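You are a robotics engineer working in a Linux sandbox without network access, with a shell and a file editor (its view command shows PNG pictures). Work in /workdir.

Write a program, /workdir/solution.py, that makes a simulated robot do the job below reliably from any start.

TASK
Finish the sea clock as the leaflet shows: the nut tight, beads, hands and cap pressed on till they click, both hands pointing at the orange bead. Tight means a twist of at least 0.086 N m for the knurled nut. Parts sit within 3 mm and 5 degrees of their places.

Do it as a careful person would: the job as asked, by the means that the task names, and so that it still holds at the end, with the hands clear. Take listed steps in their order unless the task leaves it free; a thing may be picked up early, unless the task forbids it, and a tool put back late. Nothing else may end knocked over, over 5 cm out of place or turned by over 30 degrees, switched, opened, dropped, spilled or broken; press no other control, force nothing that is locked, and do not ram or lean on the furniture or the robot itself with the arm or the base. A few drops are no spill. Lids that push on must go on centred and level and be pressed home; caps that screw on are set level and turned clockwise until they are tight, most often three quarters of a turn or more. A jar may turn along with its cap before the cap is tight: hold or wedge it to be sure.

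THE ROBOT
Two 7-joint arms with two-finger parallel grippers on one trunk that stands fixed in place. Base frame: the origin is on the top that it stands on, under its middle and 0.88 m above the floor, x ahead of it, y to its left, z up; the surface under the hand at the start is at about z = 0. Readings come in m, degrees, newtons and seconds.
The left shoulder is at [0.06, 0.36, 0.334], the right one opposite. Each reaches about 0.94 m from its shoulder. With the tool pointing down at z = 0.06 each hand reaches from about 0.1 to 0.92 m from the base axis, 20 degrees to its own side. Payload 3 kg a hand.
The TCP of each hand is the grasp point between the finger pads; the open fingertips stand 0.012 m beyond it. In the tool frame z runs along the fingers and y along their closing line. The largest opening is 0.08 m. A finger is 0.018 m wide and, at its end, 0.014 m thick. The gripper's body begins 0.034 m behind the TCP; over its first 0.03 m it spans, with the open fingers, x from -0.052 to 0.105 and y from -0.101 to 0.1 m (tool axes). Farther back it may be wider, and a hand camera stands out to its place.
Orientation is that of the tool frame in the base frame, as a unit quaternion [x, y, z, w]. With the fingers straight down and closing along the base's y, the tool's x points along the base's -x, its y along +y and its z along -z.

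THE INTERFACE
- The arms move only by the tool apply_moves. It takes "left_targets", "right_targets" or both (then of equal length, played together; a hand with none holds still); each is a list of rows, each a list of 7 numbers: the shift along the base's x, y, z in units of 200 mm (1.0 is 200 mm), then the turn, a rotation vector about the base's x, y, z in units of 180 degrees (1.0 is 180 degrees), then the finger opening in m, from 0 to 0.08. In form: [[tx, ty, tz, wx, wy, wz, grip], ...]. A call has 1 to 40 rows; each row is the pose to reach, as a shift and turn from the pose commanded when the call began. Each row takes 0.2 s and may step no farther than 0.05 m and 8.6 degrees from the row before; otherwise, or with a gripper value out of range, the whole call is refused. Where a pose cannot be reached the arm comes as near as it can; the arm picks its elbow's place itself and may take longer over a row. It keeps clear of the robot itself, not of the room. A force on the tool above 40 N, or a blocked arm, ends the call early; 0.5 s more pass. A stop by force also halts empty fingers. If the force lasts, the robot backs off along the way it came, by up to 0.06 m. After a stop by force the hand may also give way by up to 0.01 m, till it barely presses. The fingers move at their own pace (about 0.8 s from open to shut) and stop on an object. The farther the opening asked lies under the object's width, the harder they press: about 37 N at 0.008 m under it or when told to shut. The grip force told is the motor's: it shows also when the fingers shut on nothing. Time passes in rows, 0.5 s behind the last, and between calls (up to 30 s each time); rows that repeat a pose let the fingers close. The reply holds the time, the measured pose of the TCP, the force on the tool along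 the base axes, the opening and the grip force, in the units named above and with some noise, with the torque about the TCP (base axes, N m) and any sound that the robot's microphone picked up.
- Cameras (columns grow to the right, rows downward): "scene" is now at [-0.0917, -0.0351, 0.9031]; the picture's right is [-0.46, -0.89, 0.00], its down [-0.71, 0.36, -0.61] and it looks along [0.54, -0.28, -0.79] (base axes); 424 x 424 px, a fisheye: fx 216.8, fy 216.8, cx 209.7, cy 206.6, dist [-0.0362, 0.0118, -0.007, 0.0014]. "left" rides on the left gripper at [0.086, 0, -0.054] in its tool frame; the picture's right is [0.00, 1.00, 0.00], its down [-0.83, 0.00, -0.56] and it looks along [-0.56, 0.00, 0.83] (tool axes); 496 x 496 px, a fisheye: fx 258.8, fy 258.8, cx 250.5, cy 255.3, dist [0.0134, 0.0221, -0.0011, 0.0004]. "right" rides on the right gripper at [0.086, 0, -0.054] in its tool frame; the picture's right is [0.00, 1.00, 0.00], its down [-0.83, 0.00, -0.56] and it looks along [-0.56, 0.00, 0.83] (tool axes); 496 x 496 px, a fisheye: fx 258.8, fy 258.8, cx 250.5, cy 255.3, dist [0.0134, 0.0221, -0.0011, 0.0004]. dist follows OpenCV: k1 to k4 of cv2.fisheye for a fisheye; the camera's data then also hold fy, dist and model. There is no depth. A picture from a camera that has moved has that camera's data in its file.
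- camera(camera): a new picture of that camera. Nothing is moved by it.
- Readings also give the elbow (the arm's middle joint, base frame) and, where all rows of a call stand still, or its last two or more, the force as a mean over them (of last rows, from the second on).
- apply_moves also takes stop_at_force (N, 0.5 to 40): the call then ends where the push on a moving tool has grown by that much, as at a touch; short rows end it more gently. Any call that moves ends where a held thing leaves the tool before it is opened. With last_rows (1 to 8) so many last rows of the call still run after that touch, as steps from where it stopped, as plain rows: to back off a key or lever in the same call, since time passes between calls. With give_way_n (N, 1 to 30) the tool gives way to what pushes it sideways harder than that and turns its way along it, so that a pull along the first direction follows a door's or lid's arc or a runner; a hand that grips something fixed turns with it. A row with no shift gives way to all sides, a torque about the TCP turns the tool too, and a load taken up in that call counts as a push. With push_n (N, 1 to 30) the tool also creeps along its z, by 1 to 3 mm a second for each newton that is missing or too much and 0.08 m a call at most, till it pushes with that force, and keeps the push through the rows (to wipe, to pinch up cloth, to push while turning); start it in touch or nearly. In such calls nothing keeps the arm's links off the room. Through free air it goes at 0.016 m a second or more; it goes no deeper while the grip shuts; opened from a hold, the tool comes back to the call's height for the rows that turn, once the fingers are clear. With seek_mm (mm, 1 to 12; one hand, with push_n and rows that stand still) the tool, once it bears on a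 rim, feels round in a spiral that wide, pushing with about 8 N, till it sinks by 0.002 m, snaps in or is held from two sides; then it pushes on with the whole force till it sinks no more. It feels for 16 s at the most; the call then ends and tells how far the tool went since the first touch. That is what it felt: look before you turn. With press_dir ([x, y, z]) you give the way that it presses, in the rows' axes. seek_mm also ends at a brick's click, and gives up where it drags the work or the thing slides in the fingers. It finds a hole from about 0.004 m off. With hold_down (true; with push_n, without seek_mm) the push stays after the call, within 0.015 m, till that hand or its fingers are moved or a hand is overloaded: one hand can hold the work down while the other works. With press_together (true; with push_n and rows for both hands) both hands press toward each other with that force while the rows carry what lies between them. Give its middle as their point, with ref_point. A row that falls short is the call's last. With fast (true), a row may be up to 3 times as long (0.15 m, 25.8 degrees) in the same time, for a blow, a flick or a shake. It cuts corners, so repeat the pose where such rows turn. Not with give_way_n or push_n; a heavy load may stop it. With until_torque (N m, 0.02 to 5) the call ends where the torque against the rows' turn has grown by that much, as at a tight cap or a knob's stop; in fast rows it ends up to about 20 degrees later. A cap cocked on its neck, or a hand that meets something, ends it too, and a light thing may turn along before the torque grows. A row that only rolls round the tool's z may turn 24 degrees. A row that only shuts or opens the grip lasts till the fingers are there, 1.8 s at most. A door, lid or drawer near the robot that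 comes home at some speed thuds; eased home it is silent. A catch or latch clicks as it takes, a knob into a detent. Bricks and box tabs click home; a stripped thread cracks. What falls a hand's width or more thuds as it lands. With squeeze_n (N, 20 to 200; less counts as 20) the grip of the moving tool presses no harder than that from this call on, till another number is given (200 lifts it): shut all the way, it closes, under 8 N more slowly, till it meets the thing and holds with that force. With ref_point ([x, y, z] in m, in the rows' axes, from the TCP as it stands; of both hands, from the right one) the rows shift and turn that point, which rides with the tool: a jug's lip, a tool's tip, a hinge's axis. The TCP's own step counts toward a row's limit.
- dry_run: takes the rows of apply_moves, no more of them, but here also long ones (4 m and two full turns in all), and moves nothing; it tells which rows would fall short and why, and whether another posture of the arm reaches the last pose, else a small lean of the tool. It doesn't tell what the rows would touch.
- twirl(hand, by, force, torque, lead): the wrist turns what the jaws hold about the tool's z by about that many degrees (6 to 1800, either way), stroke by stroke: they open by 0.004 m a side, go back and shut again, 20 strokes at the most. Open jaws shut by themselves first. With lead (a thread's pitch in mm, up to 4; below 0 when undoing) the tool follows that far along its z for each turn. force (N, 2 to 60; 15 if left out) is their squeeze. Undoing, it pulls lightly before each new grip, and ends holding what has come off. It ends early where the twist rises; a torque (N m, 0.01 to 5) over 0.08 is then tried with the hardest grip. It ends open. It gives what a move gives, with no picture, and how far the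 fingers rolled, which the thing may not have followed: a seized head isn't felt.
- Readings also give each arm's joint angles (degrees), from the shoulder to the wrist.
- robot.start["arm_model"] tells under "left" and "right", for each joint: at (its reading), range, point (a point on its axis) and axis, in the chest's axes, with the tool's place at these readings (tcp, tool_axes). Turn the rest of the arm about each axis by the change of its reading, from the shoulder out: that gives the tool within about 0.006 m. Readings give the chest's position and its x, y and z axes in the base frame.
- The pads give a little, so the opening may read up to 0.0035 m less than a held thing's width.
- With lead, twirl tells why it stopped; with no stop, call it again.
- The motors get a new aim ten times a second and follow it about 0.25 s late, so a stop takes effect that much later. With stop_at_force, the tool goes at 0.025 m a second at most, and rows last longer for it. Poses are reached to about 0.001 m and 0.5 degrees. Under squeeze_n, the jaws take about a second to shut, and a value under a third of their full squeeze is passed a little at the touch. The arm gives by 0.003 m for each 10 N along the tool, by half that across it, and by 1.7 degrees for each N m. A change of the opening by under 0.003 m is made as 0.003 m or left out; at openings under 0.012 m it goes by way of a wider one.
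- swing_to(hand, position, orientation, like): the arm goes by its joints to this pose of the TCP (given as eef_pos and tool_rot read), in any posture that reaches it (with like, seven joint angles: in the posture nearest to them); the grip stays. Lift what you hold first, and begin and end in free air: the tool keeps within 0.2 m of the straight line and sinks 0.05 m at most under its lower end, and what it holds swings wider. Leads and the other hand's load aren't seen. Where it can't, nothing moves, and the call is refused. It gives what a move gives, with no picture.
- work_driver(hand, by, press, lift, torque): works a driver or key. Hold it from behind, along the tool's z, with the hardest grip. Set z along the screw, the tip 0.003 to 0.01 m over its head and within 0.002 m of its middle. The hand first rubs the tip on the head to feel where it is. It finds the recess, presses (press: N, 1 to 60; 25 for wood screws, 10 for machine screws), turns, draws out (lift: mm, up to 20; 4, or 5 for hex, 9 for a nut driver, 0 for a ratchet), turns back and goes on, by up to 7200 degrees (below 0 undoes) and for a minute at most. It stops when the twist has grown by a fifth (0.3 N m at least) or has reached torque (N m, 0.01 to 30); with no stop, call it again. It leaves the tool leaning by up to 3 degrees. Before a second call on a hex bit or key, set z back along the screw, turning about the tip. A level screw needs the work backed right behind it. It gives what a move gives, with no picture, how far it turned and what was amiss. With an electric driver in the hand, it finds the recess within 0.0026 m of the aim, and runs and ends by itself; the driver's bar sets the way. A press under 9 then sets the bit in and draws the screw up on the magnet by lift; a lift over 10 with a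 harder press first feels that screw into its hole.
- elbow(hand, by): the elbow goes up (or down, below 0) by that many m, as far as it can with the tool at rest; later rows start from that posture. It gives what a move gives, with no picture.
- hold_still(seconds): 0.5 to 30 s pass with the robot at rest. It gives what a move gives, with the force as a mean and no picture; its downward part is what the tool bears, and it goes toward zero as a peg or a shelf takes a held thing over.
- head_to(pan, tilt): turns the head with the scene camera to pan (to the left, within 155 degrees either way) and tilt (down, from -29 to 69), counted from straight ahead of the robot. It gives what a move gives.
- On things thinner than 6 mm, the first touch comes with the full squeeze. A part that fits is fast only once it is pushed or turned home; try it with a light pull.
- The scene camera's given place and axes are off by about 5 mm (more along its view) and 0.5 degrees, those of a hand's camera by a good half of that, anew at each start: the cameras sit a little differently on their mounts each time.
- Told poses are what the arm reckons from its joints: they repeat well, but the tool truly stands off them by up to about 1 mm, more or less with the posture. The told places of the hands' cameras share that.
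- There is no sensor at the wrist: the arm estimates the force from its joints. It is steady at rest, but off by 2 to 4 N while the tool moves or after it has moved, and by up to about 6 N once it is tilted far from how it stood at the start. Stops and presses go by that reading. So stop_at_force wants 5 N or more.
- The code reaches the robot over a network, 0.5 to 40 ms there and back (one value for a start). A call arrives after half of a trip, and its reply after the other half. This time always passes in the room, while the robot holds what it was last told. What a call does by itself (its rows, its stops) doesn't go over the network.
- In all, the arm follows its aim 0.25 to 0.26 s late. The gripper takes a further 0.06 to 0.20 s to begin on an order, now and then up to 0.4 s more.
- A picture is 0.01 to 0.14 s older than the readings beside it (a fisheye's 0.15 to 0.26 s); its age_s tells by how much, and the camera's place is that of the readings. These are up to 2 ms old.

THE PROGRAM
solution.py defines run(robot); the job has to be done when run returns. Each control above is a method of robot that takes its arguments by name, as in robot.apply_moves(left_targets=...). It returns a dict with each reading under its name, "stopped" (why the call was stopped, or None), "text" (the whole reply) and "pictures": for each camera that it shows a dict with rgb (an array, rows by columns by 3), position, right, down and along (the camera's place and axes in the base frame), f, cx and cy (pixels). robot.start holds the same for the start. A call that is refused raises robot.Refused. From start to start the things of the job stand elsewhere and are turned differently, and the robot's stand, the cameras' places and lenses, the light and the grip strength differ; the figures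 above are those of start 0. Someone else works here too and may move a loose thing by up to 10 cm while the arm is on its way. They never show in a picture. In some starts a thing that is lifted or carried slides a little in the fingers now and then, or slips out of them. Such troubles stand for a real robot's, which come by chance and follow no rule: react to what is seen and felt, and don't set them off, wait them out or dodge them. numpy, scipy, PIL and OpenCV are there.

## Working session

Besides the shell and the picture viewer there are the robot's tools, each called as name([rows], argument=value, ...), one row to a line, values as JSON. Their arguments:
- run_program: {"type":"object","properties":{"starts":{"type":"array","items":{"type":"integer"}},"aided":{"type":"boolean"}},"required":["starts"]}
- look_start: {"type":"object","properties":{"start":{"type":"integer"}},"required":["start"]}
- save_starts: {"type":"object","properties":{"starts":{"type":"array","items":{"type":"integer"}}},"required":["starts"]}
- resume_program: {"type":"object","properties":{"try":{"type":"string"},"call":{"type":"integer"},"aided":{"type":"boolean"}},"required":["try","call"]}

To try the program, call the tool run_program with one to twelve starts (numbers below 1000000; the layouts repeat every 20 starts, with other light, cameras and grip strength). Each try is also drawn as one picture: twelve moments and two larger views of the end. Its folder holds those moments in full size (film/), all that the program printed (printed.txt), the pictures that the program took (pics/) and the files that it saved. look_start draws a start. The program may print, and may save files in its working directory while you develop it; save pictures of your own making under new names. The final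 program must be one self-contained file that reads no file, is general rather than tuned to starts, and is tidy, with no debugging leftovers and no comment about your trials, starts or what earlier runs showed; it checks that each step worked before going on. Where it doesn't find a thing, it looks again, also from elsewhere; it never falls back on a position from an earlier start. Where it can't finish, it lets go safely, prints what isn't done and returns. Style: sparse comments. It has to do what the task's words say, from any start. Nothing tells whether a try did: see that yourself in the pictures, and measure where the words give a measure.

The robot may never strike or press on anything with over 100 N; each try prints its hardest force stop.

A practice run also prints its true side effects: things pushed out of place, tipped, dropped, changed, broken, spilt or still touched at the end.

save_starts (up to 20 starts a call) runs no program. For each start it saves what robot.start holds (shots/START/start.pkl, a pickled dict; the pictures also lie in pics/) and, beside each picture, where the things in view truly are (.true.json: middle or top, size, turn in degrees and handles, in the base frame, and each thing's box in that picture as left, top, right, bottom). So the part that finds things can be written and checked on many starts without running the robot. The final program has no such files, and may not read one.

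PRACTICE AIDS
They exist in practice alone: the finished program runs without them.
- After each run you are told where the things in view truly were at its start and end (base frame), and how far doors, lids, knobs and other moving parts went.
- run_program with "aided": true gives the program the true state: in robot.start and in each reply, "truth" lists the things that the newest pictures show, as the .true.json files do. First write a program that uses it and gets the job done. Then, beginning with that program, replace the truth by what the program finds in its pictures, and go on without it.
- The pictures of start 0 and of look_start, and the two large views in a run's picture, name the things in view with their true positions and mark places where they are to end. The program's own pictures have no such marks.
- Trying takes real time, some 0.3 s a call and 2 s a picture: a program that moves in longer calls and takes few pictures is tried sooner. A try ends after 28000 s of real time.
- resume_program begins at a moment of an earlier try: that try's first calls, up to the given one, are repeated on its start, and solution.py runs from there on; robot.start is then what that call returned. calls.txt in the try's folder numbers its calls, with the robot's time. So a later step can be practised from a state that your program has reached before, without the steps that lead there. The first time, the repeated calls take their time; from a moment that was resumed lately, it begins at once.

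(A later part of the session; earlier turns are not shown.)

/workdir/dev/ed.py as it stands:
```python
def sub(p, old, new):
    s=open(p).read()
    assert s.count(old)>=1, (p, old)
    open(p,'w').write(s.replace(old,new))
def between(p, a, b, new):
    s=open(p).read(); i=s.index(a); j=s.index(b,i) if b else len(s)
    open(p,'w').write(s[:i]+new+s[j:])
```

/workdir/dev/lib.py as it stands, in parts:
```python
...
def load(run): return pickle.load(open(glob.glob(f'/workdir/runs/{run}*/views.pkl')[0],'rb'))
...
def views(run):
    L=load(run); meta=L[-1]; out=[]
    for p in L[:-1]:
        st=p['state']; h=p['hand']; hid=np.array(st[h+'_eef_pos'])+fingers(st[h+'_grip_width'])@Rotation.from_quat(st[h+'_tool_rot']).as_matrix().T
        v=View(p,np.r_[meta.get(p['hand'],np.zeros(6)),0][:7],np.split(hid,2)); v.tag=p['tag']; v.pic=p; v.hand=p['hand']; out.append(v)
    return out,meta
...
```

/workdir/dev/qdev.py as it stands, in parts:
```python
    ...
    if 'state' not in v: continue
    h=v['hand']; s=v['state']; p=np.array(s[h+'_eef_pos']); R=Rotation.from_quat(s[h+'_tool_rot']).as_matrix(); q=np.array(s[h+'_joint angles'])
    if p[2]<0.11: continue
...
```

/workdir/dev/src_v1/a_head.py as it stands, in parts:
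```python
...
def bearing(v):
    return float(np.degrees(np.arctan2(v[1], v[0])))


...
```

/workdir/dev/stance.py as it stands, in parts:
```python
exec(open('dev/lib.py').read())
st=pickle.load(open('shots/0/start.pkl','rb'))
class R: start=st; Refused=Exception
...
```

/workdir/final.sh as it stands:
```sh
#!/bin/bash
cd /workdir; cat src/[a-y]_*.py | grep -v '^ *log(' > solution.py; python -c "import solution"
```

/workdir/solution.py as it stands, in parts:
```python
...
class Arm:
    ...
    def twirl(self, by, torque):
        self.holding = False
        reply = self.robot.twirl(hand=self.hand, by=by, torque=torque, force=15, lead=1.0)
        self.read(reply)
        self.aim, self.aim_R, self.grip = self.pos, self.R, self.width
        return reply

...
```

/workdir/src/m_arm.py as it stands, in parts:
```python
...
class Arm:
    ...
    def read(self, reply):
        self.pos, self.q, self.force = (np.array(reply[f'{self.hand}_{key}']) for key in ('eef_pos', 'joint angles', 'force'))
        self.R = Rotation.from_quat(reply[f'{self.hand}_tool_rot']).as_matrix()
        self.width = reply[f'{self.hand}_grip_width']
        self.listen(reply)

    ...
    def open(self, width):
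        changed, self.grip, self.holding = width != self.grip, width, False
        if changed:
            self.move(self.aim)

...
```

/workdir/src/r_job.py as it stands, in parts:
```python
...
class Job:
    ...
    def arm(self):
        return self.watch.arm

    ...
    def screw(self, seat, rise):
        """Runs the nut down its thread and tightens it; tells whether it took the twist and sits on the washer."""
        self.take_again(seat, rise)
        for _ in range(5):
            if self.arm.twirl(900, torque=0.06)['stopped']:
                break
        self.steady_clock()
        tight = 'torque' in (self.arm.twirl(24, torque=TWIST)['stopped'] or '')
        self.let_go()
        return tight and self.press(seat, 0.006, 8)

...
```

```bash
cd /workdir && python - <<'E'
import sys; sys.path.insert(0,'dev')
from ed import *
sub('src/r_job.py',"        for _ in range(5):\n            if self.arm.twirl(900","        for _ in range(8):\n            if self.arm.twirl(900")
E
./final.sh && cp solution.py dev/final_v2.py && md5sum solution.py; ls -ld --time-style=full-iso runs/056_*/film.png | awk '{print $7,$9}'; df -h /workdir | tail -1
```

```text
bae6c452a667b60d3f766b637674f395  solution.py
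00:00:00.000000000 runs/056_start124/film.png
00:00:00.000000000 runs/056_start128/film.png
00:00:00.000000000 runs/056_start131/film.png
00:00:00.000000000 runs/056_start134/film.png
00:00:00.000000000 runs/056_start137/film.png
00:00:00.000000000 runs/056_start150/film.png
/dev/vda        252G   13G   69G  16% /
```

run_program(starts=[200,202,205,206,208,209,210,213,216,219])

```text
start 200: the program ran to its end; ended at 828 s after 497 calls; force stops 0; side effects: none; picture: runs/057_start200/film.png
truly, at the start (base frame, m): clock face middle [0.269, 0.004, 0.041], turned 94.0 degrees; washer middle [0.353, 0.125, 0.019], turned -90.0 degrees; knurled nut middle [0.297, 0.125, 0.014], turned -90.0 degrees; short hand middle [0.219, -0.153, 0.014], turned 10.0 degrees; long hand middle [0.278, -0.204, 0.014], turned -169.0 degrees; spindle cap middle [0.245, -0.267, 0.015], turned -25.0 degrees; orange hour bead middle [0.351, 0.289, 0.009], turned 3.0 degrees; white hour bead middle [0.361, 0.162, 0.015], turned 25.0 degrees; white hour bead middle [0.2, 0.234, 0.015], turned 41.0 degrees; white hour bead middle [0.213, 0.196, 0.015], turned 82.0 degrees; resin stirrer head middle [0.396, 0.45, 0.299], slid to 0.0 (shut 0.0, open 0.11); sea clock leaflet middle [0.515, -0.078, 0.133], turned -91.0 degrees; resin stirrer paddle middle [0.348, 0.45, 0.184], turned to 0.0 degrees (shut 0.0, open 360.0); resin stirrer plug middle [0.673, 0.35, 0.24], turned -90.0 degrees; paint shaker rubber cup middle [0.453, 0.23, 0.082], slid to -0.0 (shut 0.0, open 0.004); paint shaker plug middle [0.673, 0.15, 0.24], turned -90.0 degrees
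truly, at the end (base frame, m): clock face middle [0.268, 0.001, 0.041], turned 94.0 degrees; knurled nut middle [0.268, 0.001, 0.042], turned -129.0 degrees; short hand middle [0.249, -0.001, 0.052], turned 97.0 degrees; long hand middle [0.237, -0.001, 0.062], turned 95.0 degrees; spindle cap middle [0.268, 0.001, 0.073], turned -15.0 degrees; orange hour bead middle [0.202, -0.003, 0.041], turned 124.0 degrees; white hour bead middle [0.273, -0.064, 0.041], turned -35.0 degrees; white hour bead middle [0.334, 0.006, 0.041], turned -34.0 degrees; white hour bead middle [0.263, 0.067, 0.041], turned -117.0 degrees; ink bottle middle [0.565, -0.397, 0.578], turned -108.0 degrees; ink bottle middle [0.568, -0.35, 0.578], turned -110.0 degrees; ink bottle middle [0.569, -0.304, 0.578], turned -58.0 degrees; ink bottle middle [0.567, -0.445, 0.578], turned -112.0 degrees; ink bottle middle [0.567, -0.252, 0.578], turned -100.0 degrees; resin stirrer head middle [0.396, 0.45, 0.299], slid to 0.0 (shut 0.0, open 0.11); resin stirrer paddle middle [0.348, 0.45, 0.184], turned to 0.0 degrees (shut 0.0, open 360.0)
truly, parts that move: resin stirrer head slides from 0 (shut) to 110 (open) mm: 0 at the start, 0 to 0 on the way, 0 at the end; resin stirrer paddle turns from 0 (shut) to 360 (open) degrees: 0 at the start, 0 to 0 on the way, 0 at the end; paint shaker rubber cup slides from 0 (shut) to 4 (open) mm: -0 at the start, -0 to -0 on the way, -0 at the end; resin bench first stack first drawer slides from 0 (shut) to 380 (open) mm: 0 at the start, 0 to 0 on the way, 0 at the end; resin stirrer power switch turns from 0 (shut) to 40 (open) degrees: -0 at the start, -0 to -0 on the way, -0 at the end; ultraviolet lamp tray slides from 0 (shut) to 130 (open) mm: 0 at the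 start, 0 to 0 on the way, 0 at the end; ultraviolet lamp start button slides from 0 (shut) to 3 (open) mm: -0 at the start, -0 to -0 on the way, -0 at the end
white bead at 3 o'clock: it is no longer there
short hand: it is no longer there
The clock is finished.

start 202: the program ran to its end; ended at 672 s after 379 calls; force stops 0; side effects: none; picture: runs/057_start202/film.png
truly, at the start (base frame, m): clock face middle [0.246, 0.01, 0.041], turned 5.0 degrees; washer middle [0.353, 0.125, 0.019], turned -90.0 degrees; knurled nut middle [0.297, 0.125, 0.014], turned -90.0 degrees; short hand middle [0.244, -0.147, 0.014], turned -13.0 degrees; long hand middle [0.328, -0.195, 0.014], turned -90.0 degrees; spindle cap middle [0.264, -0.297, 0.015], turned 116.0 degrees; orange hour bead middle [0.367, 0.29, 0.006], turned 178.0 degrees; white hour bead middle [0.359, 0.169, 0.015], turned 75.0 degrees; white hour bead middle [0.236, 0.216, 0.015], turned 95.0 degrees; white hour bead middle [0.201, 0.144, 0.015], turned 64.0 degrees; resin stirrer head middle [0.396, 0.45, 0.299], slid to 0.0 (shut 0.0, open 0.11); sea clock leaflet middle [0.51, -0.064, 0.133], turned -91.0 degrees; resin stirrer paddle middle [0.348, 0.45, 0.184], turned to 0.0 degrees (shut 0.0, open 360.0); resin stirrer plug middle [0.673, 0.35, 0.24], turned -90.0 degrees; paint shaker rubber cup middle [0.453, 0.23, 0.082], slid to -0.0 (shut 0.0, open 0.004); paint shaker plug middle [0.673, 0.15, 0.24], turned -90.0 degrees
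truly, at the end (base frame, m): clock face middle [0.245, 0.006, 0.041], turned 4.0 degrees; knurled nut middle [0.245, 0.006, 0.042], turned -116.0 degrees; short hand middle [0.244, 0.025, 0.052], turned 5.0 degrees; long hand middle [0.243, 0.037, 0.062], turned 5.0 degrees; spindle cap middle [0.245, 0.006, 0.073], turned 161.0 degrees; orange hour bead middle [0.24, 0.072, 0.041], turned -162.0 degrees; white hour bead middle [0.25, -0.06, 0.041], turned -41.0 degrees; white hour bead middle [0.311, 0.011, 0.041], turned -145.0 degrees; white hour bead middle [0.18, 0.001, 0.041], turned -56.0 degrees; ink bottle middle [0.565, -0.397, 0.578], turned -108.0 degrees; ink bottle middle [0.568, -0.35, 0.578], turned -110.0 degrees; ink bottle middle [0.569, -0.303, 0.578], turned -58.0 degrees; ink bottle middle [0.567, -0.445, 0.578], turned -112.0 degrees; ink bottle middle [0.567, -0.252, 0.578], turned -100.0 degrees; resin stirrer head middle [0.396, 0.45, 0.299], slid to 0.0 (shut 0.0, open 0.11); resin stirrer paddle middle [0.348, 0.45, 0.184], turned to 0.0 degrees (shut 0.0, open 360.0)
truly, parts that move: resin stirrer head slides from 0 (shut) to 110 (open) mm: 0 at the start, 0 to 0 on the way, 0 at the end; resin stirrer paddle turns from 0 (shut) to 360 (open) degrees: 0 at the start, 0 to 0 on the way, 0 at the end; paint shaker rubber cup slides from 0 (shut) to 4 (open) mm: -0 at the start, -0 to -0 on the way, -0 at the end; resin bench first stack first drawer slides from 0 (shut) to 380 (open) mm: 0 at the start, 0 to 0 on the way, 0 at the end; resin stirrer power switch turns from 0 (shut) to 40 (open) degrees: -0 at the start, -0 to -0 on the way, -0 at the end; ultraviolet lamp tray slides from 0 (shut) to 130 (open) mm: 0 at the start,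 0 to 0 on the way, 0 at the end; ultraviolet lamp start button slides from 0 (shut) to 3 (open) mm: -0 at the start, -0 to -0 on the way, -0 at the end
The clock is finished.

start 205: the program ran to its end; ended at 736 s after 445 calls; force stops 0; side effects: none; picture: runs/057_start205/film.png
truly, at the start (base frame, m): clock face middle [0.237, 0.002, 0.041], turned -97.0 degrees; washer middle [0.348, 0.131, 0.019], turned -90.0 degrees; knurled nut middle [0.307, 0.134, 0.014], turned 170.0 degrees; short hand middle [0.276, -0.128, 0.014], turned -90.0 degrees; long hand middle [0.32, -0.189, 0.014], turned -90.0 degrees; spindle cap middle [0.236, -0.292, 0.015], turned -19.0 degrees; orange hour bead middle [0.349, 0.251, 0.015], turned -90.0 degrees; white hour bead middle [0.334, 0.207, 0.015], turned 72.0 degrees; white hour bead middle [0.228, 0.24, 0.015], turned -166.0 degrees; white hour bead middle [0.196, 0.164, 0.015], turned 159.0 degrees; resin stirrer head middle [0.396, 0.45, 0.299], slid to 0.0 (shut 0.0, open 0.11); resin stirrer paddle middle [0.348, 0.45, 0.184], turned to 0.0 degrees (shut 0.0, open 360.0); sea clock leaflet middle [0.522, -0.076, 0.133], turned -94.0 degrees; paint shaker plug middle [0.673, 0.15, 0.24], turned -90.0 degrees; paint shaker rubber cup middle [0.453, 0.23, 0.082], slid to -0.0 (shut 0.0, open 0.004); ink bottle middle [0.567, -0.252, 0.578], turned -100.0 degrees
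truly, at the end (base frame, m): clock face middle [0.241, 0.002, 0.041], turned -97.0 degrees; knurled nut middle [0.241, 0.002, 0.042], turned 159.0 degrees; short hand middle [0.26, 0.0, 0.052], turned -97.0 degrees; long hand middle [0.272, -0.002, 0.062], turned -97.0 degrees; spindle cap middle [0.241, 0.002, 0.073], turned -177.0 degrees; orange hour bead middle [0.307, -0.006, 0.041], turned 113.0 degrees; white hour bead middle [0.233, -0.063, 0.041], turned -11.0 degrees; white hour bead middle [0.175, 0.01, 0.041], turned 64.0 degrees; white hour bead middle [0.249, 0.068, 0.041], turned -109.0 degrees; ink bottle middle [0.565, -0.397, 0.578], turned -108.0 degrees; ink bottle middle [0.568, -0.35, 0.578], turned -110.0 degrees; ink bottle middle [0.569, -0.304, 0.578], turned -58.0 degrees; ink bottle middle [0.567, -0.252, 0.578], turned -100.0 degrees; ink bottle middle [0.566, -0.493, 0.578], turned -91.0 degrees; resin stirrer head middle [0.396, 0.45, 0.299], slid to 0.0 (shut 0.0, open 0.11); resin stirrer paddle middle [0.348, 0.45, 0.184], turned to 0.0 degrees (shut 0.0, open 360.0)
truly, parts that move: resin stirrer head slides from 0 (shut) to 110 (open) mm: 0 at the start, 0 to 0 on the way, 0 at the end; resin stirrer paddle turns from 0 (shut) to 360 (open) degrees: 0 at the start, 0 to 0 on the way, 0 at the end; paint shaker rubber cup slides from 0 (shut) to 4 (open) mm: -0 at the start, -0 to -0 on the way, -0 at the end; resin stirrer power switch turns from 0 (shut) to 40 (open) degrees: -0 at the start, -0 to -0 on the way, -0 at the end; resin bench first stack first drawer slides from 0 (shut) to 380 (open) mm: 0 at the start, 0 to 0 on the way, 0 at the end; ultraviolet lamp tray slides from 0 (shut) to 130 (open) mm: 0 at the start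, 0 to 0 on the way, 0 at the end; ultraviolet lamp start button slides from 0 (shut) to 3 (open) mm: -0 at the start, -0 to -0 on the way, -0 at the end
The clock is finished.

start 206: the program ran to its end; ended at 764 s after 436 calls; force stops 0; side effects: none; picture: runs/057_start206/film.png
truly, at the start (base frame, m): clock face middle [0.217, -0.003, 0.041], turned -72.0 degrees; washer middle [0.353, 0.125, 0.019], turned -90.0 degrees; knurled nut middle [0.277, 0.143, 0.014], turned 123.0 degrees; short hand middle [0.323, -0.145, 0.014], turned -47.0 degrees; long hand middle [0.328, -0.195, 0.014], turned -90.0 degrees; orange hour bead middle [0.353, 0.245, 0.015], turned -90.0 degrees; white hour bead middle [0.373, 0.167, 0.015], turned -109.0 degrees; white hour bead middle [0.227, 0.263, 0.015], turned -77.0 degrees; white hour bead middle [0.228, 0.167, 0.015], turned -33.0 degrees; resin stirrer head middle [0.396, 0.45, 0.299], slid to 0.0 (shut 0.0, open 0.11); sea clock leaflet middle [0.514, -0.067, 0.133], turned -89.0 degrees; resin stirrer plug middle [0.673, 0.35, 0.24], turned -90.0 degrees; resin stirrer paddle middle [0.348, 0.45, 0.184], turned to 0.0 degrees (shut 0.0, open 360.0); paint shaker plug middle [0.673, 0.15, 0.24], turned -90.0 degrees; resin stirrer middle [0.383, 0.45, 0.185], turned -90.0 degrees; clock making board middle [0.285, -0.01, 0.011], turned -90.0 degrees
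truly, at the end (base frame, m): clock face middle [0.239, -0.005, 0.041], turned -71.0 degrees; knurled nut middle [0.239, -0.005, 0.042], turned 141.0 degrees; short hand middle [0.257, 0.001, 0.052], turned -71.0 degrees; long hand middle [0.269, 0.005, 0.062], turned -71.0 degrees; spindle cap middle [0.239, -0.005, 0.073], turned -178.0 degrees; orange hour bead middle [0.302, 0.017, 0.041], turned -174.0 degrees; white hour bead middle [0.218, 0.058, 0.041], turned 31.0 degrees; white hour bead middle [0.177, -0.026, 0.041], turned -32.0 degrees; white hour bead middle [0.261, -0.067, 0.041], turned -34.0 degrees; ink bottle middle [0.565, -0.397, 0.578], turned -108.0 degrees; ink bottle middle [0.568, -0.35, 0.578], turned -110.0 degrees; ink bottle middle [0.569, -0.303, 0.578], turned -58.0 degrees; ink bottle middle [0.567, -0.445, 0.578], turned -112.0 degrees; ink bottle middle [0.567, -0.252, 0.578], turned -100.0 degrees; ink bottle middle [0.567, -0.493, 0.578], turned -91.0 degrees; resin stirrer head middle [0.396, 0.45, 0.299], slid to 0.0 (shut 0.0, open 0.11)
truly, parts that move: resin stirrer head slides from 0 (shut) to 110 (open) mm: 0 at the start, 0 to 0 on the way, 0 at the end; resin stirrer paddle turns from 0 (shut) to 360 (open) degrees: 0 at the start, 0 to 0 on the way, 0 at the end; resin stirrer power switch turns from 0 (shut) to 40 (open) degrees: -0 at the start, -0 to -0 on the way, -0 at the end; paint shaker rubber cup slides from 0 (shut) to 4 (open) mm: -0 at the start, -0 to -0 on the way, -0 at the end; resin bench first stack first drawer slides from 0 (shut) to 380 (open) mm: 0 at the start, 0 to 0 on the way, 0 at the end; ultraviolet lamp tray slides from 0 (shut) to 130 (open) mm: 0 at the start, 0 to 0 on the way, 0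 at the end; ultraviolet lamp start button slides from 0 (shut) to 3 (open) mm: -0 at the start, -0 to -0 on the way, -0 at the end
The clock is finished.

start 208: the program ran to its end; ended at 848 s after 491 calls; force stops 0; side effects: none; picture: runs/057_start208/film.png
truly, at the start (base frame, m): clock face middle [0.282, -0.018, 0.041], turned 76.0 degrees; washer middle [0.353, 0.125, 0.019], turned -90.0 degrees; knurled nut middle [0.297, 0.125, 0.014], turned -90.0 degrees; short hand middle [0.2, -0.156, 0.014], turned -102.0 degrees; long hand middle [0.269, -0.185, 0.014], turned 5.0 degrees; spindle cap middle [0.211, -0.279, 0.015], turned -61.0 degrees; orange hour bead middle [0.353, 0.245, 0.015], turned -90.0 degrees; white hour bead middle [0.345, 0.21, 0.015], turned 155.0 degrees; white hour bead middle [0.25, 0.315, 0.007], turned -7.0 degrees; white hour bead middle [0.211, 0.192, 0.015], turned 47.0 degrees; resin stirrer head middle [0.396, 0.45, 0.299], slid to 0.0 (shut 0.0, open 0.11); resin stirrer plug middle [0.673, 0.35, 0.24], turned -90.0 degrees; resin stirrer paddle middle [0.348, 0.45, 0.184], turned to 0.0 degrees (shut 0.0, open 360.0); sea clock leaflet middle [0.497, -0.07, 0.133], turned -90.0 degrees; paint shaker rubber cup middle [0.453, 0.23, 0.082], slid to -0.0 (shut 0.0, open 0.004); paint shaker plug middle [0.673, 0.15, 0.24], turned -90.0 degrees
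truly, at the end (base frame, m): clock face middle [0.28, -0.018, 0.041], turned 70.0 degrees; knurled nut middle [0.28, -0.018, 0.042], turned -60.0 degrees; short hand middle [0.263, -0.012, 0.052], turned 70.0 degrees; long hand middle [0.251, -0.008, 0.062], turned 70.0 degrees; spindle cap middle [0.28, -0.018, 0.073], turned 95.0 degrees; orange hour bead middle [0.218, 0.004, 0.041], turned -84.0 degrees; white hour bead middle [0.303, 0.044, 0.041], turned -130.0 degrees; white hour bead middle [0.258, -0.08, 0.041], turned 101.0 degrees; white hour bead middle [0.342, -0.041, 0.041], turned 87.0 degrees; ink bottle middle [0.565, -0.397, 0.578], turned -108.0 degrees; ink bottle middle [0.568, -0.35, 0.578], turned -110.0 degrees; ink bottle middle [0.569, -0.304, 0.578], turned -58.0 degrees; ink bottle middle [0.567, -0.445, 0.578], turned -112.0 degrees; ink bottle middle [0.567, -0.252, 0.578], turned -100.0 degrees; resin stirrer head middle [0.396, 0.45, 0.299], slid to 0.0 (shut 0.0, open 0.11); resin stirrer paddle middle [0.348, 0.45, 0.184], turned to 0.0 degrees (shut 0.0, open 360.0)
truly, parts that move: resin stirrer head slides from 0 (shut) to 110 (open) mm: 0 at the start, 0 to 0 on the way, 0 at the end; resin stirrer paddle turns from 0 (shut) to 360 (open) degrees: 0 at the start, 0 to 0 on the way, 0 at the end; paint shaker rubber cup slides from 0 (shut) to 4 (open) mm: -0 at the start, -0 to -0 on the way, -0 at the end; resin bench first stack first drawer slides from 0 (shut) to 380 (open) mm: 0 at the start, 0 to 0 on the way, 0 at the end; resin stirrer power switch turns from 0 (shut) to 40 (open) degrees: -0 at the start, -0 to -0 on the way, -0 at the end; ultraviolet lamp tray slides from 0 (shut) to 130 (open) mm: 0 at the start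, 0 to 0 on the way, 0 at the end; ultraviolet lamp start button slides from 0 (shut) to 3 (open) mm: -0 at the start, -0 to -0 on the way, -0 at the end
The clock is finished.

start 209: the program ran to its end; ended at 847 s after 492 calls; force stops 0; side effects: none; picture: runs/057_start209/film.png
truly, at the start (base frame, m): clock face middle [0.271, -0.042, 0.041], turned -179.0 degrees; washer middle [0.353, 0.075, 0.019], turned -90.0 degrees; knurled nut middle [0.281, 0.076, 0.014], turned 22.0 degrees; short hand middle [0.263, -0.187, 0.014], turned -117.0 degrees; long hand middle [0.328, -0.245, 0.014], turned -90.0 degrees; spindle cap middle [0.21, -0.299, 0.015], turned 30.0 degrees; orange hour bead middle [0.325, 0.221, 0.015], turned 9.0 degrees; white hour bead middle [0.353, 0.137, 0.015], turned -90.0 degrees; white hour bead middle [0.209, 0.195, 0.015], turned -111.0 degrees; white hour bead middle [0.255, 0.115, 0.015], turned 18.0 degrees; resin stirrer head middle [0.396, 0.4, 0.299], slid to 0.0 (shut 0.0, open 0.11); sea clock leaflet middle [0.505, -0.12, 0.133], turned -90.0 degrees; resin stirrer paddle middle [0.348, 0.4, 0.184], turned to 0.0 degrees (shut 0.0, open 360.0); resin stirrer plug middle [0.673, 0.3, 0.24], turned -90.0 degrees; paint shaker rubber cup middle [0.453, 0.18, 0.082], slid to -0.0 (shut 0.0, open 0.004); paint shaker plug middle [0.673, 0.1, 0.24], turned -90.0 degrees
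truly, at the end (base frame, m): clock face middle [0.268, -0.031, 0.041], turned -175.0 degrees; washer middle [0.267, -0.031, 0.036], turned -109.0 degrees; knurled nut middle [0.268, -0.031, 0.042], turned -16.0 degrees; short hand middle [0.269, -0.05, 0.052], turned -174.0 degrees; long hand middle [0.27, -0.062, 0.062], turned -175.0 degrees; spindle cap middle [0.268, -0.031, 0.073], turned 11.0 degrees; orange hour bead middle [0.273, -0.096, 0.041], turned -43.0 degrees; white hour bead middle [0.333, -0.025, 0.041], turned 45.0 degrees; white hour bead middle [0.262, 0.035, 0.041], turned 32.0 degrees; white hour bead middle [0.202, -0.036, 0.041], turned -85.0 degrees; ink bottle middle [0.569, -0.353, 0.578], turned -58.0 degrees; ink bottle middle [0.568, -0.4, 0.578], turned -110.0 degrees; ink bottle middle [0.567, -0.302, 0.578], turned -100.0 degrees; ink bottle middle [0.565, -0.447, 0.578], turned -108.0 degrees; ink bottle middle [0.567, -0.543, 0.578], turned -91.0 degrees; resin stirrer head middle [0.396, 0.4, 0.299], slid to 0.0 (shut 0.0, open 0.11)
truly, parts that move: resin stirrer head slides from 0 (shut) to 110 (open) mm: 0 at the start, 0 to 0 on the way, 0 at the end; resin stirrer paddle turns from 0 (shut) to 360 (open) degrees: 0 at the start, 0 to 0 on the way, 0 at the end; paint shaker rubber cup slides from 0 (shut) to 4 (open) mm: -0 at the start, -0 to -0 on the way, -0 at the end; resin bench first stack first drawer slides from 0 (shut) to 380 (open) mm: 0 at the start, 0 to 0 on the way, 0 at the end; ultraviolet lamp tray slides from 0 (shut) to 130 (open) mm: 0 at the start, 0 to 0 on the way, 0 at the end; ultraviolet lamp start button slides from 0 (shut) to 3 (open) mm: -0 at the start, -0 to -0 on the way, -0 at the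 end; resin stirrer power switch turns from 0 (shut) to 40 (open) degrees: -0 at the start, -0 to -0 on the way, -0 at the end
The left arm was stopped near [0.411 0.219 0.396]: stopped in row 4 (left hand): the arm was blocked (forearm on something outside); the commanded pose is now the measured one
white bead at 9 o'clock: it is no longer there
long hand: it sits askew
The clock is finished.

start 210: the program ran to its end; ended at 1625 s after 884 calls; force stops 0; side effects: none; picture: runs/057_start210/film.png
truly, at the start (base frame, m): clock face middle [0.257, 0.307, 0.041], turned 93.0 degrees; washer middle [0.353, 0.425, 0.019], turned -90.0 degrees; knurled nut middle [0.297, 0.425, 0.014], turned -90.0 degrees; short hand middle [0.202, 0.153, 0.014], turned -67.0 degrees; long hand middle [0.291, 0.103, 0.014], turned 151.0 degrees; spindle cap middle [0.222, 0.051, 0.015], turned 11.0 degrees; orange hour bead middle [0.368, 0.559, 0.015], turned 77.0 degrees; white hour bead middle [0.34, 0.508, 0.015], turned 34.0 degrees; white hour bead middle [0.171, 0.57, 0.007], turned 126.0 degrees; white hour bead middle [0.279, 0.512, 0.015], turned 64.0 degrees; paint shaker plug middle [0.673, 0.45, 0.24], turned -90.0 degrees; paint shaker rubber cup middle [0.453, 0.53, 0.082], slid to -0.0 (shut 0.0, open 0.004); ink bottle middle [0.569, -0.004, 0.578], turned -58.0 degrees; ink bottle middle [0.568, -0.05, 0.578], turned -110.0 degrees; resin stirrer head middle [0.397, 0.75, 0.299], slid to 0.0 (shut 0.0, open 0.11); ink bottle middle [0.565, -0.097, 0.578], turned -108.0 degrees
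truly, at the end (base frame, m): clock face middle [0.257, 0.307, 0.041], turned 99.0 degrees; knurled nut middle [0.257, 0.307, 0.042], turned 151.0 degrees; short hand middle [0.238, 0.304, 0.052], turned 100.0 degrees; long hand middle [0.226, 0.302, 0.062], turned 99.0 degrees; spindle cap middle [0.257, 0.307, 0.073], turned 56.0 degrees; orange hour bead middle [0.192, 0.296, 0.041], turned -95.0 degrees; white hour bead middle [0.322, 0.317, 0.041], turned 64.0 degrees; white hour bead middle [0.267, 0.242, 0.041], turned -178.0 degrees; white hour bead middle [0.246, 0.372, 0.041], turned -157.0 degrees; ink bottle middle [0.567, -0.145, 0.578], turned -112.0 degrees; ink bottle middle [0.565, -0.097, 0.578], turned -108.0 degrees; ink bottle middle [0.568, -0.05, 0.578], turned -110.0 degrees; ink bottle middle [0.567, 0.048, 0.578], turned -100.0 degrees; ink bottle middle [0.569, -0.004, 0.578], turned -58.0 degrees
truly, parts that move: paint shaker rubber cup slides from 0 (shut) to 4 (open) mm: -0 at the start, -0 to -0 on the way, -0 at the end; resin stirrer head slides from 0 (shut) to 110 (open) mm: 0 at the start, 0 to 0 on the way, 0 at the end; resin stirrer paddle turns from 0 (shut) to 360 (open) degrees: 0 at the start, 0 to 0 on the way, 0 at the end; ultraviolet lamp start button slides from 0 (shut) to 3 (open) mm: -0 at the start, -0 to -0 on the way, -0 at the end; ultraviolet lamp tray slides from 0 (shut) to 130 (open) mm: 0 at the start, 0 to 0 on the way, 0 at the end; resin stirrer power switch turns from 0 (shut) to 40 (open) degrees: -0 at the start, -0 to -0 on the way, -0 at the end
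washer: it slipped out of the fingers
washer: it is no longer there
nut: the arm does not get there
white bead at 9 o'clock: it slipped out of the fingers
The clock is finished.

start 213: the program ran to its end; ended at 851 s after 494 calls; force stops 0; side effects: none; picture: runs/057_start213/film.png
truly, at the start (base frame, m): clock face middle [0.289, -0.01, 0.041], turned -90.0 degrees; washer middle [0.353, 0.125, 0.019], turned -90.0 degrees; knurled nut middle [0.297, 0.125, 0.014], turned -90.0 degrees; short hand middle [0.293, -0.134, 0.014], turned -134.0 degrees; long hand middle [0.29, -0.25, 0.014], turned 102.0 degrees; spindle cap middle [0.201, -0.279, 0.015], turned -37.0 degrees; orange hour bead middle [0.342, 0.276, 0.015], turned -77.0 degrees; white hour bead middle [0.373, 0.208, 0.015], turned 89.0 degrees; white hour bead middle [0.273, 0.249, 0.015], turned 11.0 degrees; white hour bead middle [0.241, 0.165, 0.015], turned 35.0 degrees; resin stirrer head middle [0.396, 0.45, 0.299], slid to 0.0 (shut 0.0, open 0.11); resin stirrer plug middle [0.673, 0.35, 0.24], turned -90.0 degrees; resin stirrer paddle middle [0.348, 0.45, 0.184], turned to 0.0 degrees (shut 0.0, open 360.0); sea clock leaflet middle [0.513, -0.065, 0.133], turned -91.0 degrees; paint shaker rubber cup middle [0.453, 0.23, 0.082], slid to -0.0 (shut 0.0, open 0.004); paint shaker plug middle [0.673, 0.15, 0.24], turned -90.0 degrees
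truly, at the end (base frame, m): clock face middle [0.279, -0.009, 0.041], turned -94.0 degrees; knurled nut middle [0.279, -0.009, 0.042], turned -112.0 degrees; short hand middle [0.298, -0.011, 0.052], turned -95.0 degrees; long hand middle [0.31, -0.011, 0.062], turned -94.0 degrees; spindle cap middle [0.279, -0.009, 0.073], turned -57.0 degrees; orange hour bead middle [0.345, -0.014, 0.041], turned -66.0 degrees; white hour bead middle [0.275, -0.075, 0.041], turned 170.0 degrees; white hour bead middle [0.284, 0.057, 0.041], turned -128.0 degrees; white hour bead middle [0.214, -0.005, 0.041], turned -130.0 degrees; ink bottle middle [0.568, -0.35, 0.578], turned -110.0 degrees; ink bottle middle [0.565, -0.397, 0.578], turned -108.0 degrees; ink bottle middle [0.569, -0.304, 0.578], turned -58.0 degrees; ink bottle middle [0.567, -0.252, 0.578], turned -100.0 degrees; ink bottle middle [0.566, -0.493, 0.578], turned -91.0 degrees; resin stirrer head middle [0.396, 0.45, 0.299], slid to 0.0 (shut 0.0, open 0.11); resin stirrer paddle middle [0.348, 0.45, 0.184], turned to 0.0 degrees (shut 0.0, open 360.0)
truly, parts that move: resin stirrer head slides from 0 (shut) to 110 (open) mm: 0 at the start, 0 to 0 on the way, 0 at the end; resin stirrer paddle turns from 0 (shut) to 360 (open) degrees: 0 at the start, 0 to 0 on the way, 0 at the end; paint shaker rubber cup slides from 0 (shut) to 4 (open) mm: -0 at the start, -0 to -0 on the way, -0 at the end; resin bench first stack first drawer slides from 0 (shut) to 380 (open) mm: 0 at the start, 0 to 0 on the way, 0 at the end; resin stirrer power switch turns from 0 (shut) to 40 (open) degrees: -0 at the start, -0 to -0 on the way, -0 at the end; ultraviolet lamp tray slides from 0 (shut) to 130 (open) mm: 0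 at the start, 0 to 0 on the way, 0 at the end; ultraviolet lamp start button slides from 0 (shut) to 3 (open) mm: -0 at the start, -0 to -0 on the way, -0 at the end
The clock is finished.

start 216: the program ran to its end; ended at 1143 s after 682 calls; force stops 0; side effects: none; picture: runs/057_start216/film.png
truly, at the start (base frame, m): clock face middle [0.289, -0.01, 0.041], turned -90.0 degrees; washer middle [0.353, 0.125, 0.019], turned -90.0 degrees; knurled nut middle [0.276, 0.155, 0.014], turned -55.0 degrees; short hand middle [0.216, -0.178, 0.014], turned 136.0 degrees; long hand middle [0.319, -0.208, 0.014], turned -95.0 degrees; spindle cap middle [0.281, -0.266, 0.015], turned 151.0 degrees; orange hour bead middle [0.372, 0.234, 0.015], turned 163.0 degrees; white hour bead middle [0.334, 0.177, 0.015], turned 76.0 degrees; white hour bead middle [0.21, 0.27, 0.015], turned 96.0 degrees; white hour bead middle [0.17, 0.225, 0.007], turned 83.0 degrees; resin stirrer head middle [0.396, 0.45, 0.299], slid to 0.0 (shut 0.0, open 0.11); resin stirrer paddle middle [0.348, 0.45, 0.184], turned to 0.0 degrees (shut 0.0, open 360.0); resin stirrer plug middle [0.673, 0.35, 0.24], turned -90.0 degrees; sea clock leaflet middle [0.514, -0.071, 0.133], turned -87.0 degrees; paint shaker rubber cup middle [0.453, 0.23, 0.082], slid to -0.0 (shut 0.0, open 0.004); paint shaker plug middle [0.673, 0.15, 0.24], turned -90.0 degrees
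truly, at the end (base frame, m): clock face middle [0.287, -0.011, 0.041], turned -90.0 degrees; washer middle [0.288, -0.012, 0.036], turned -95.0 degrees; knurled nut middle [0.287, -0.011, 0.042], turned -15.0 degrees; short hand middle [0.306, -0.012, 0.052], turned -90.0 degrees; long hand middle [0.318, -0.011, 0.062], turned -90.0 degrees; spindle cap middle [0.287, -0.011, 0.073], turned 101.0 degrees; orange hour bead middle [0.353, -0.011, 0.041], turned 168.0 degrees; white hour bead middle [0.221, -0.011, 0.041], turned -158.0 degrees; white hour bead middle [0.287, -0.077, 0.041], turned -123.0 degrees; white hour bead middle [0.287, 0.055, 0.041], turned 29.0 degrees; ink bottle middle [0.565, -0.397, 0.578], turned -108.0 degrees; ink bottle middle [0.568, -0.35, 0.578], turned -110.0 degrees; ink bottle middle [0.569, -0.303, 0.578], turned -58.0 degrees; ink bottle middle [0.567, -0.445, 0.578], turned -112.0 degrees; ink bottle middle [0.567, -0.252, 0.578], turned -100.0 degrees; resin stirrer head middle [0.396, 0.45, 0.299], slid to 0.0 (shut 0.0, open 0.11)
truly, parts that move: resin stirrer head slides from 0 (shut) to 110 (open) mm: 0 at the start, 0 to 0 on the way, 0 at the end; resin stirrer paddle turns from 0 (shut) to 360 (open) degrees: 0 at the start, 0 to 0 on the way, 0 at the end; paint shaker rubber cup slides from 0 (shut) to 4 (open) mm: -0 at the start, -0 to -0 on the way, -0 at the end; resin stirrer power switch turns from 0 (shut) to 40 (open) degrees: -0 at the start, -0 to -0 on the way, -0 at the end; resin bench first stack first drawer slides from 0 (shut) to 380 (open) mm: 0 at the start, 0 to 0 on the way, 0 at the end; ultraviolet lamp tray slides from 0 (shut) to 130 (open) mm: 0 at the start, 0 to 0 on the way, 0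 at the end; ultraviolet lamp start button slides from 0 (shut) to 3 (open) mm: -0 at the start, -0 to -0 on the way, -0 at the end
The clock is finished.

start 219: the program ran to its end; ended at 868 s after 517 calls; force stops 0; side effects: none; picture: runs/057_start219/film.png
truly, at the start (base frame, m): clock face middle [0.181, 0.001, 0.041], turned -12.0 degrees; washer middle [0.324, 0.137, 0.019], turned -90.0 degrees; knurled nut middle [0.242, 0.132, 0.014], turned -177.0 degrees; short hand middle [0.254, -0.121, 0.014], turned -90.0 degrees; long hand middle [0.297, -0.183, 0.014], turned -90.0 degrees; spindle cap middle [0.232, -0.2, 0.015], turned -96.0 degrees; orange hour bead middle [0.325, 0.257, 0.015], turned -90.0 degrees; white hour bead middle [0.327, 0.219, 0.015], turned -36.0 degrees; white hour bead middle [0.203, 0.285, 0.015], turned 8.0 degrees; white hour bead middle [0.191, 0.232, 0.015], turned 147.0 degrees; resin stirrer head middle [0.396, 0.45, 0.299], slid to 0.0 (shut 0.0, open 0.11); resin stirrer paddle middle [0.348, 0.45, 0.184], turned to 0.0 degrees (shut 0.0, open 360.0); sea clock leaflet middle [0.533, -0.056, 0.133], turned -89.0 degrees; paint shaker rubber cup middle [0.453, 0.23, 0.082], slid to -0.0 (shut 0.0, open 0.004); paint shaker plug middle [0.673, 0.15, 0.24], turned -90.0 degrees; ink bottle middle [0.567, -0.252, 0.578], turned -100.0 degrees
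truly, at the end (base frame, m): clock face middle [0.213, 0.001, 0.041], turned -16.0 degrees; knurled nut middle [0.213, 0.001, 0.042], turned 168.0 degrees; short hand middle [0.218, 0.019, 0.052], turned -16.0 degrees; long hand middle [0.221, 0.031, 0.062], turned -15.0 degrees; spindle cap middle [0.213, 0.001, 0.073], turned -81.0 degrees; orange hour bead middle [0.231, 0.064, 0.041], turned -174.0 degrees; white hour bead middle [0.149, 0.018, 0.041], turned 118.0 degrees; white hour bead middle [0.276, -0.017, 0.041], turned -113.0 degrees; white hour bead middle [0.195, -0.063, 0.041], turned -95.0 degrees; ink bottle middle [0.565, -0.397, 0.578], turned -108.0 degrees; ink bottle middle [0.568, -0.35, 0.578], turned -110.0 degrees; ink bottle middle [0.569, -0.304, 0.578], turned -58.0 degrees; ink bottle middle [0.567, -0.445, 0.578], turned -112.0 degrees; ink bottle middle [0.567, -0.252, 0.578], turned -100.0 degrees; resin stirrer head middle [0.396, 0.45, 0.299], slid to 0.0 (shut 0.0, open 0.11); resin stirrer paddle middle [0.348, 0.45, 0.184], turned to 0.0 degrees (shut 0.0, open 360.0)
truly, parts that move: resin stirrer head slides from 0 (shut) to 110 (open) mm: 0 at the start, 0 to 0 on the way, 0 at the end; resin stirrer paddle turns from 0 (shut) to 360 (open) degrees: 0 at the start, 0 to 0 on the way, 0 at the end; paint shaker rubber cup slides from 0 (shut) to 4 (open) mm: -0 at the start, -0 to -0 on the way, -0 at the end; resin stirrer power switch turns from 0 (shut) to 40 (open) degrees: -0 at the start, -0 to -0 on the way, -0 at the end; resin bench first stack first drawer slides from 0 (shut) to 380 (open) mm: 0 at the start, 0 to 0 on the way, 0 at the end; ultraviolet lamp tray slides from 0 (shut) to 130 (open) mm: 0 at the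 start, 0 to 0 on the way, 0 at the end; ultraviolet lamp start button slides from 0 (shut) to 3 (open) mm: -0 at the start, -0 to -0 on the way, -0 at the end
white bead at 3 o'clock: it slipped out of the fingers
white bead at 3 o'clock: it slipped out of the fingers
The clock is finished.
```

```bash
cd /workdir; head -12 runs/057_start209/calls.txt | tr '\n' ';'; echo; cat > dev/startposes.py <<'E'
exec(open('dev/lib.py').read())
import json
for d in sorted(glob.glob('shots/*'),key=lambda d:int(d.split('/')[1])):
    st=pickle.load(open(d+'/start.pkl','rb'))
    row=d
    for h in('left','right'):
        R=Rotation.from_quat(st[h+'_tool_rot']).as_matrix()
        row+='  %s %s y%d p%d q%s'%(h[0],np.round(np.array(st[h+'_eef_pos'])*1000).astype(int).tolist(),bearing(R[:,1])-90,np.degrees(np.arcsin(R[2,0])),np.round(st[h+'_joint angles']).astype(int).tolist())
    print(row.replace(', ',','))
E
python dev/startposes.py
```

```text
1 1.4 s apply_moves;2 2.9 s apply_moves;3 5.3 s apply_moves;4 6.6 s apply_moves;5 8.2 s swing_to;6 9.8 s swing_to;7 10.1 s camera;8 12.2 s swing_to;9 12.5 s camera;10 14.5 s swing_to;11 14.8 s camera;12 16.5 s swing_to;
shots/0  l [310,269,326] y0 p0 q[4,-57,15,164,13,72,8]  r [474,-101,339] y0 p0 q[26,-10,6,129,1,61,31]
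shots/1  l [473,330,364] y0 p0 q[-1,-25,5,139,2,66,2]  r [468,-125,315] y0 p0 q[23,-12,7,135,2,57,29]
shots/2  l [470,304,348] y0 p0 q[2,-24,5,141,2,63,6]  r [479,-79,276] y0 p0 q[29,-4,5,132,0,52,34]
shots/3  l [448,424,363] y0 p0 q[-8,-29,-1,143,-1,66,-9]  r [485,-30,279] y0 p0 q[33,2,5,125,0,54,38]
shots/4  l [444,341,335] y0 p0 q[2,-29,0,147,0,62,3]  r [485,-9,326] y0 p0 q[35,1,5,118,0,61,40]
shots/5  l [378,303,281] y0 p0 q[7,-38,3,162,2,56,8]  r [483,-42,310] y0 p0 q[32,-2,5,124,0,58,37]
shots/6  l [364,320,364] y0 p0 q[3,-46,4,154,3,72,5]  r [484,-39,288] y0 p0 q[32,0,5,125,0,55,37]
shots/7  l [466,461,364] y0 p0 q[-13,-24,-1,139,0,65,-14]  r [479,-78,352] y0 p0 q[29,-8,5,125,1,63,33]
shots/8  l [368,316,364] y0 p0 q[4,-46,4,154,3,72,5]  r [477,-89,299] y0 p0 q[28,-6,5,131,1,55,32]
shots/9  l [408,263,362] y0 p0 q[19,-35,-3,147,-2,68,17]  r [472,-111,290] y0 p0 q[26,-8,5,135,1,54,30]
shots/10  l [405,561,364] y0 p0 q[-30,-28,-1,142,0,66,-30]  r [481,62,262] y0 p0 q[41,12,4,113,-1,54,46]
shots/11  l [471,302,324] y0 p0 q[4,-23,4,143,2,59,7]  r [481,-66,361] y0 p0 q[56,-8,-20,122,-3,65,37]
shots/12  l [479,472,357] y0 p0 q[-13,-21,-2,137,-1,64,-14]  r [485,-8,354] y0 p0 q[35,0,5,115,0,65,40]
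shots/13  l [477,293,272] y0 p0 q[6,-17,3,147,1,50,8]  r [479,-76,346] y0 p0 q[29,-8,5,125,1,62,34]
shots/14  l [457,323,324] y0 p0 q[4,-26,1,146,1,60,5]  r [481,-60,358] y0 p0 q[70,-8,-33,122,-4,64,39]
shots/15  l [385,294,269] y0 p0 q[6,-35,6,162,4,53,8]  r [477,-88,349] y0 p0 q[68,-11,-33,126,-7,63,38]
shots/16  l [374,310,324] y0 p0 q[4,-42,4,158,3,64,6]  r [470,-117,314] y0 p0 q[24,-11,7,134,2,57,29]
shots/17  l [337,349,336] y0 p0 q[1,-52,1,162,1,71,2]  r [485,-20,310] y0 p0 q[34,1,5,121,0,58,39]
shots/18  l [410,259,260] y0 p0 q[10,-27,7,157,4,50,13]  r [475,-100,257] y0 p0 q[27,-4,5,136,0,49,32]
shots/19  l [420,436,349] y0 p0 q[-11,-33,-1,148,-1,65,-12]  r [482,-58,292] y0 p0 q[30,-2,6,128,0,55,35]
```

look_start(start=209)

```text
t: 0.0
left_eef_pos: [0.432, 0.221, 0.3558]
left_tool_rot: [0.0, 1.0, 0.0, 0.0]
left_force: [0.0, 0.0, 0.0]
left_ft_torque: [0.0, 0.0, 0.0]
left_grip_width: 0.08
left_gripper_force: 0.1
left_joint angles: [31.1, -28.0, -9.6, 142.8, -4.9, 65.0, 24.7]
left_elbow: [0.0018, 0.411, 0.6511]
right_eef_pos: [0.4725, -0.109, 0.3075]
right_tool_rot: [-0.001, 1.0, 0.0, 0.0]
right_force: [0.0, 0.0, 0.0]
right_ft_torque: [0.0, 0.0, 0.0]
right_grip_width: 0.08
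right_gripper_force: 0.0
right_joint angles: [25.4, -9.5, 5.7, 133.2, 1.1, 56.3, 30.3]
right_elbow: [0.083, -0.3401, 0.6589]
chest position: [-0.0002, -0.0, 0.334]
chest axes: [[1.0, 0.0, 0.0], [0.0, 1.0, 0.0], [0.0, 0.0, 1.0]]
head pan, tilt: [-8.1, 68.8]
pictures: runs/058_start209/pics/000_scene.png, runs/058_start209/pics/000_right.png, runs/058_start209/pics/000_left.png
```

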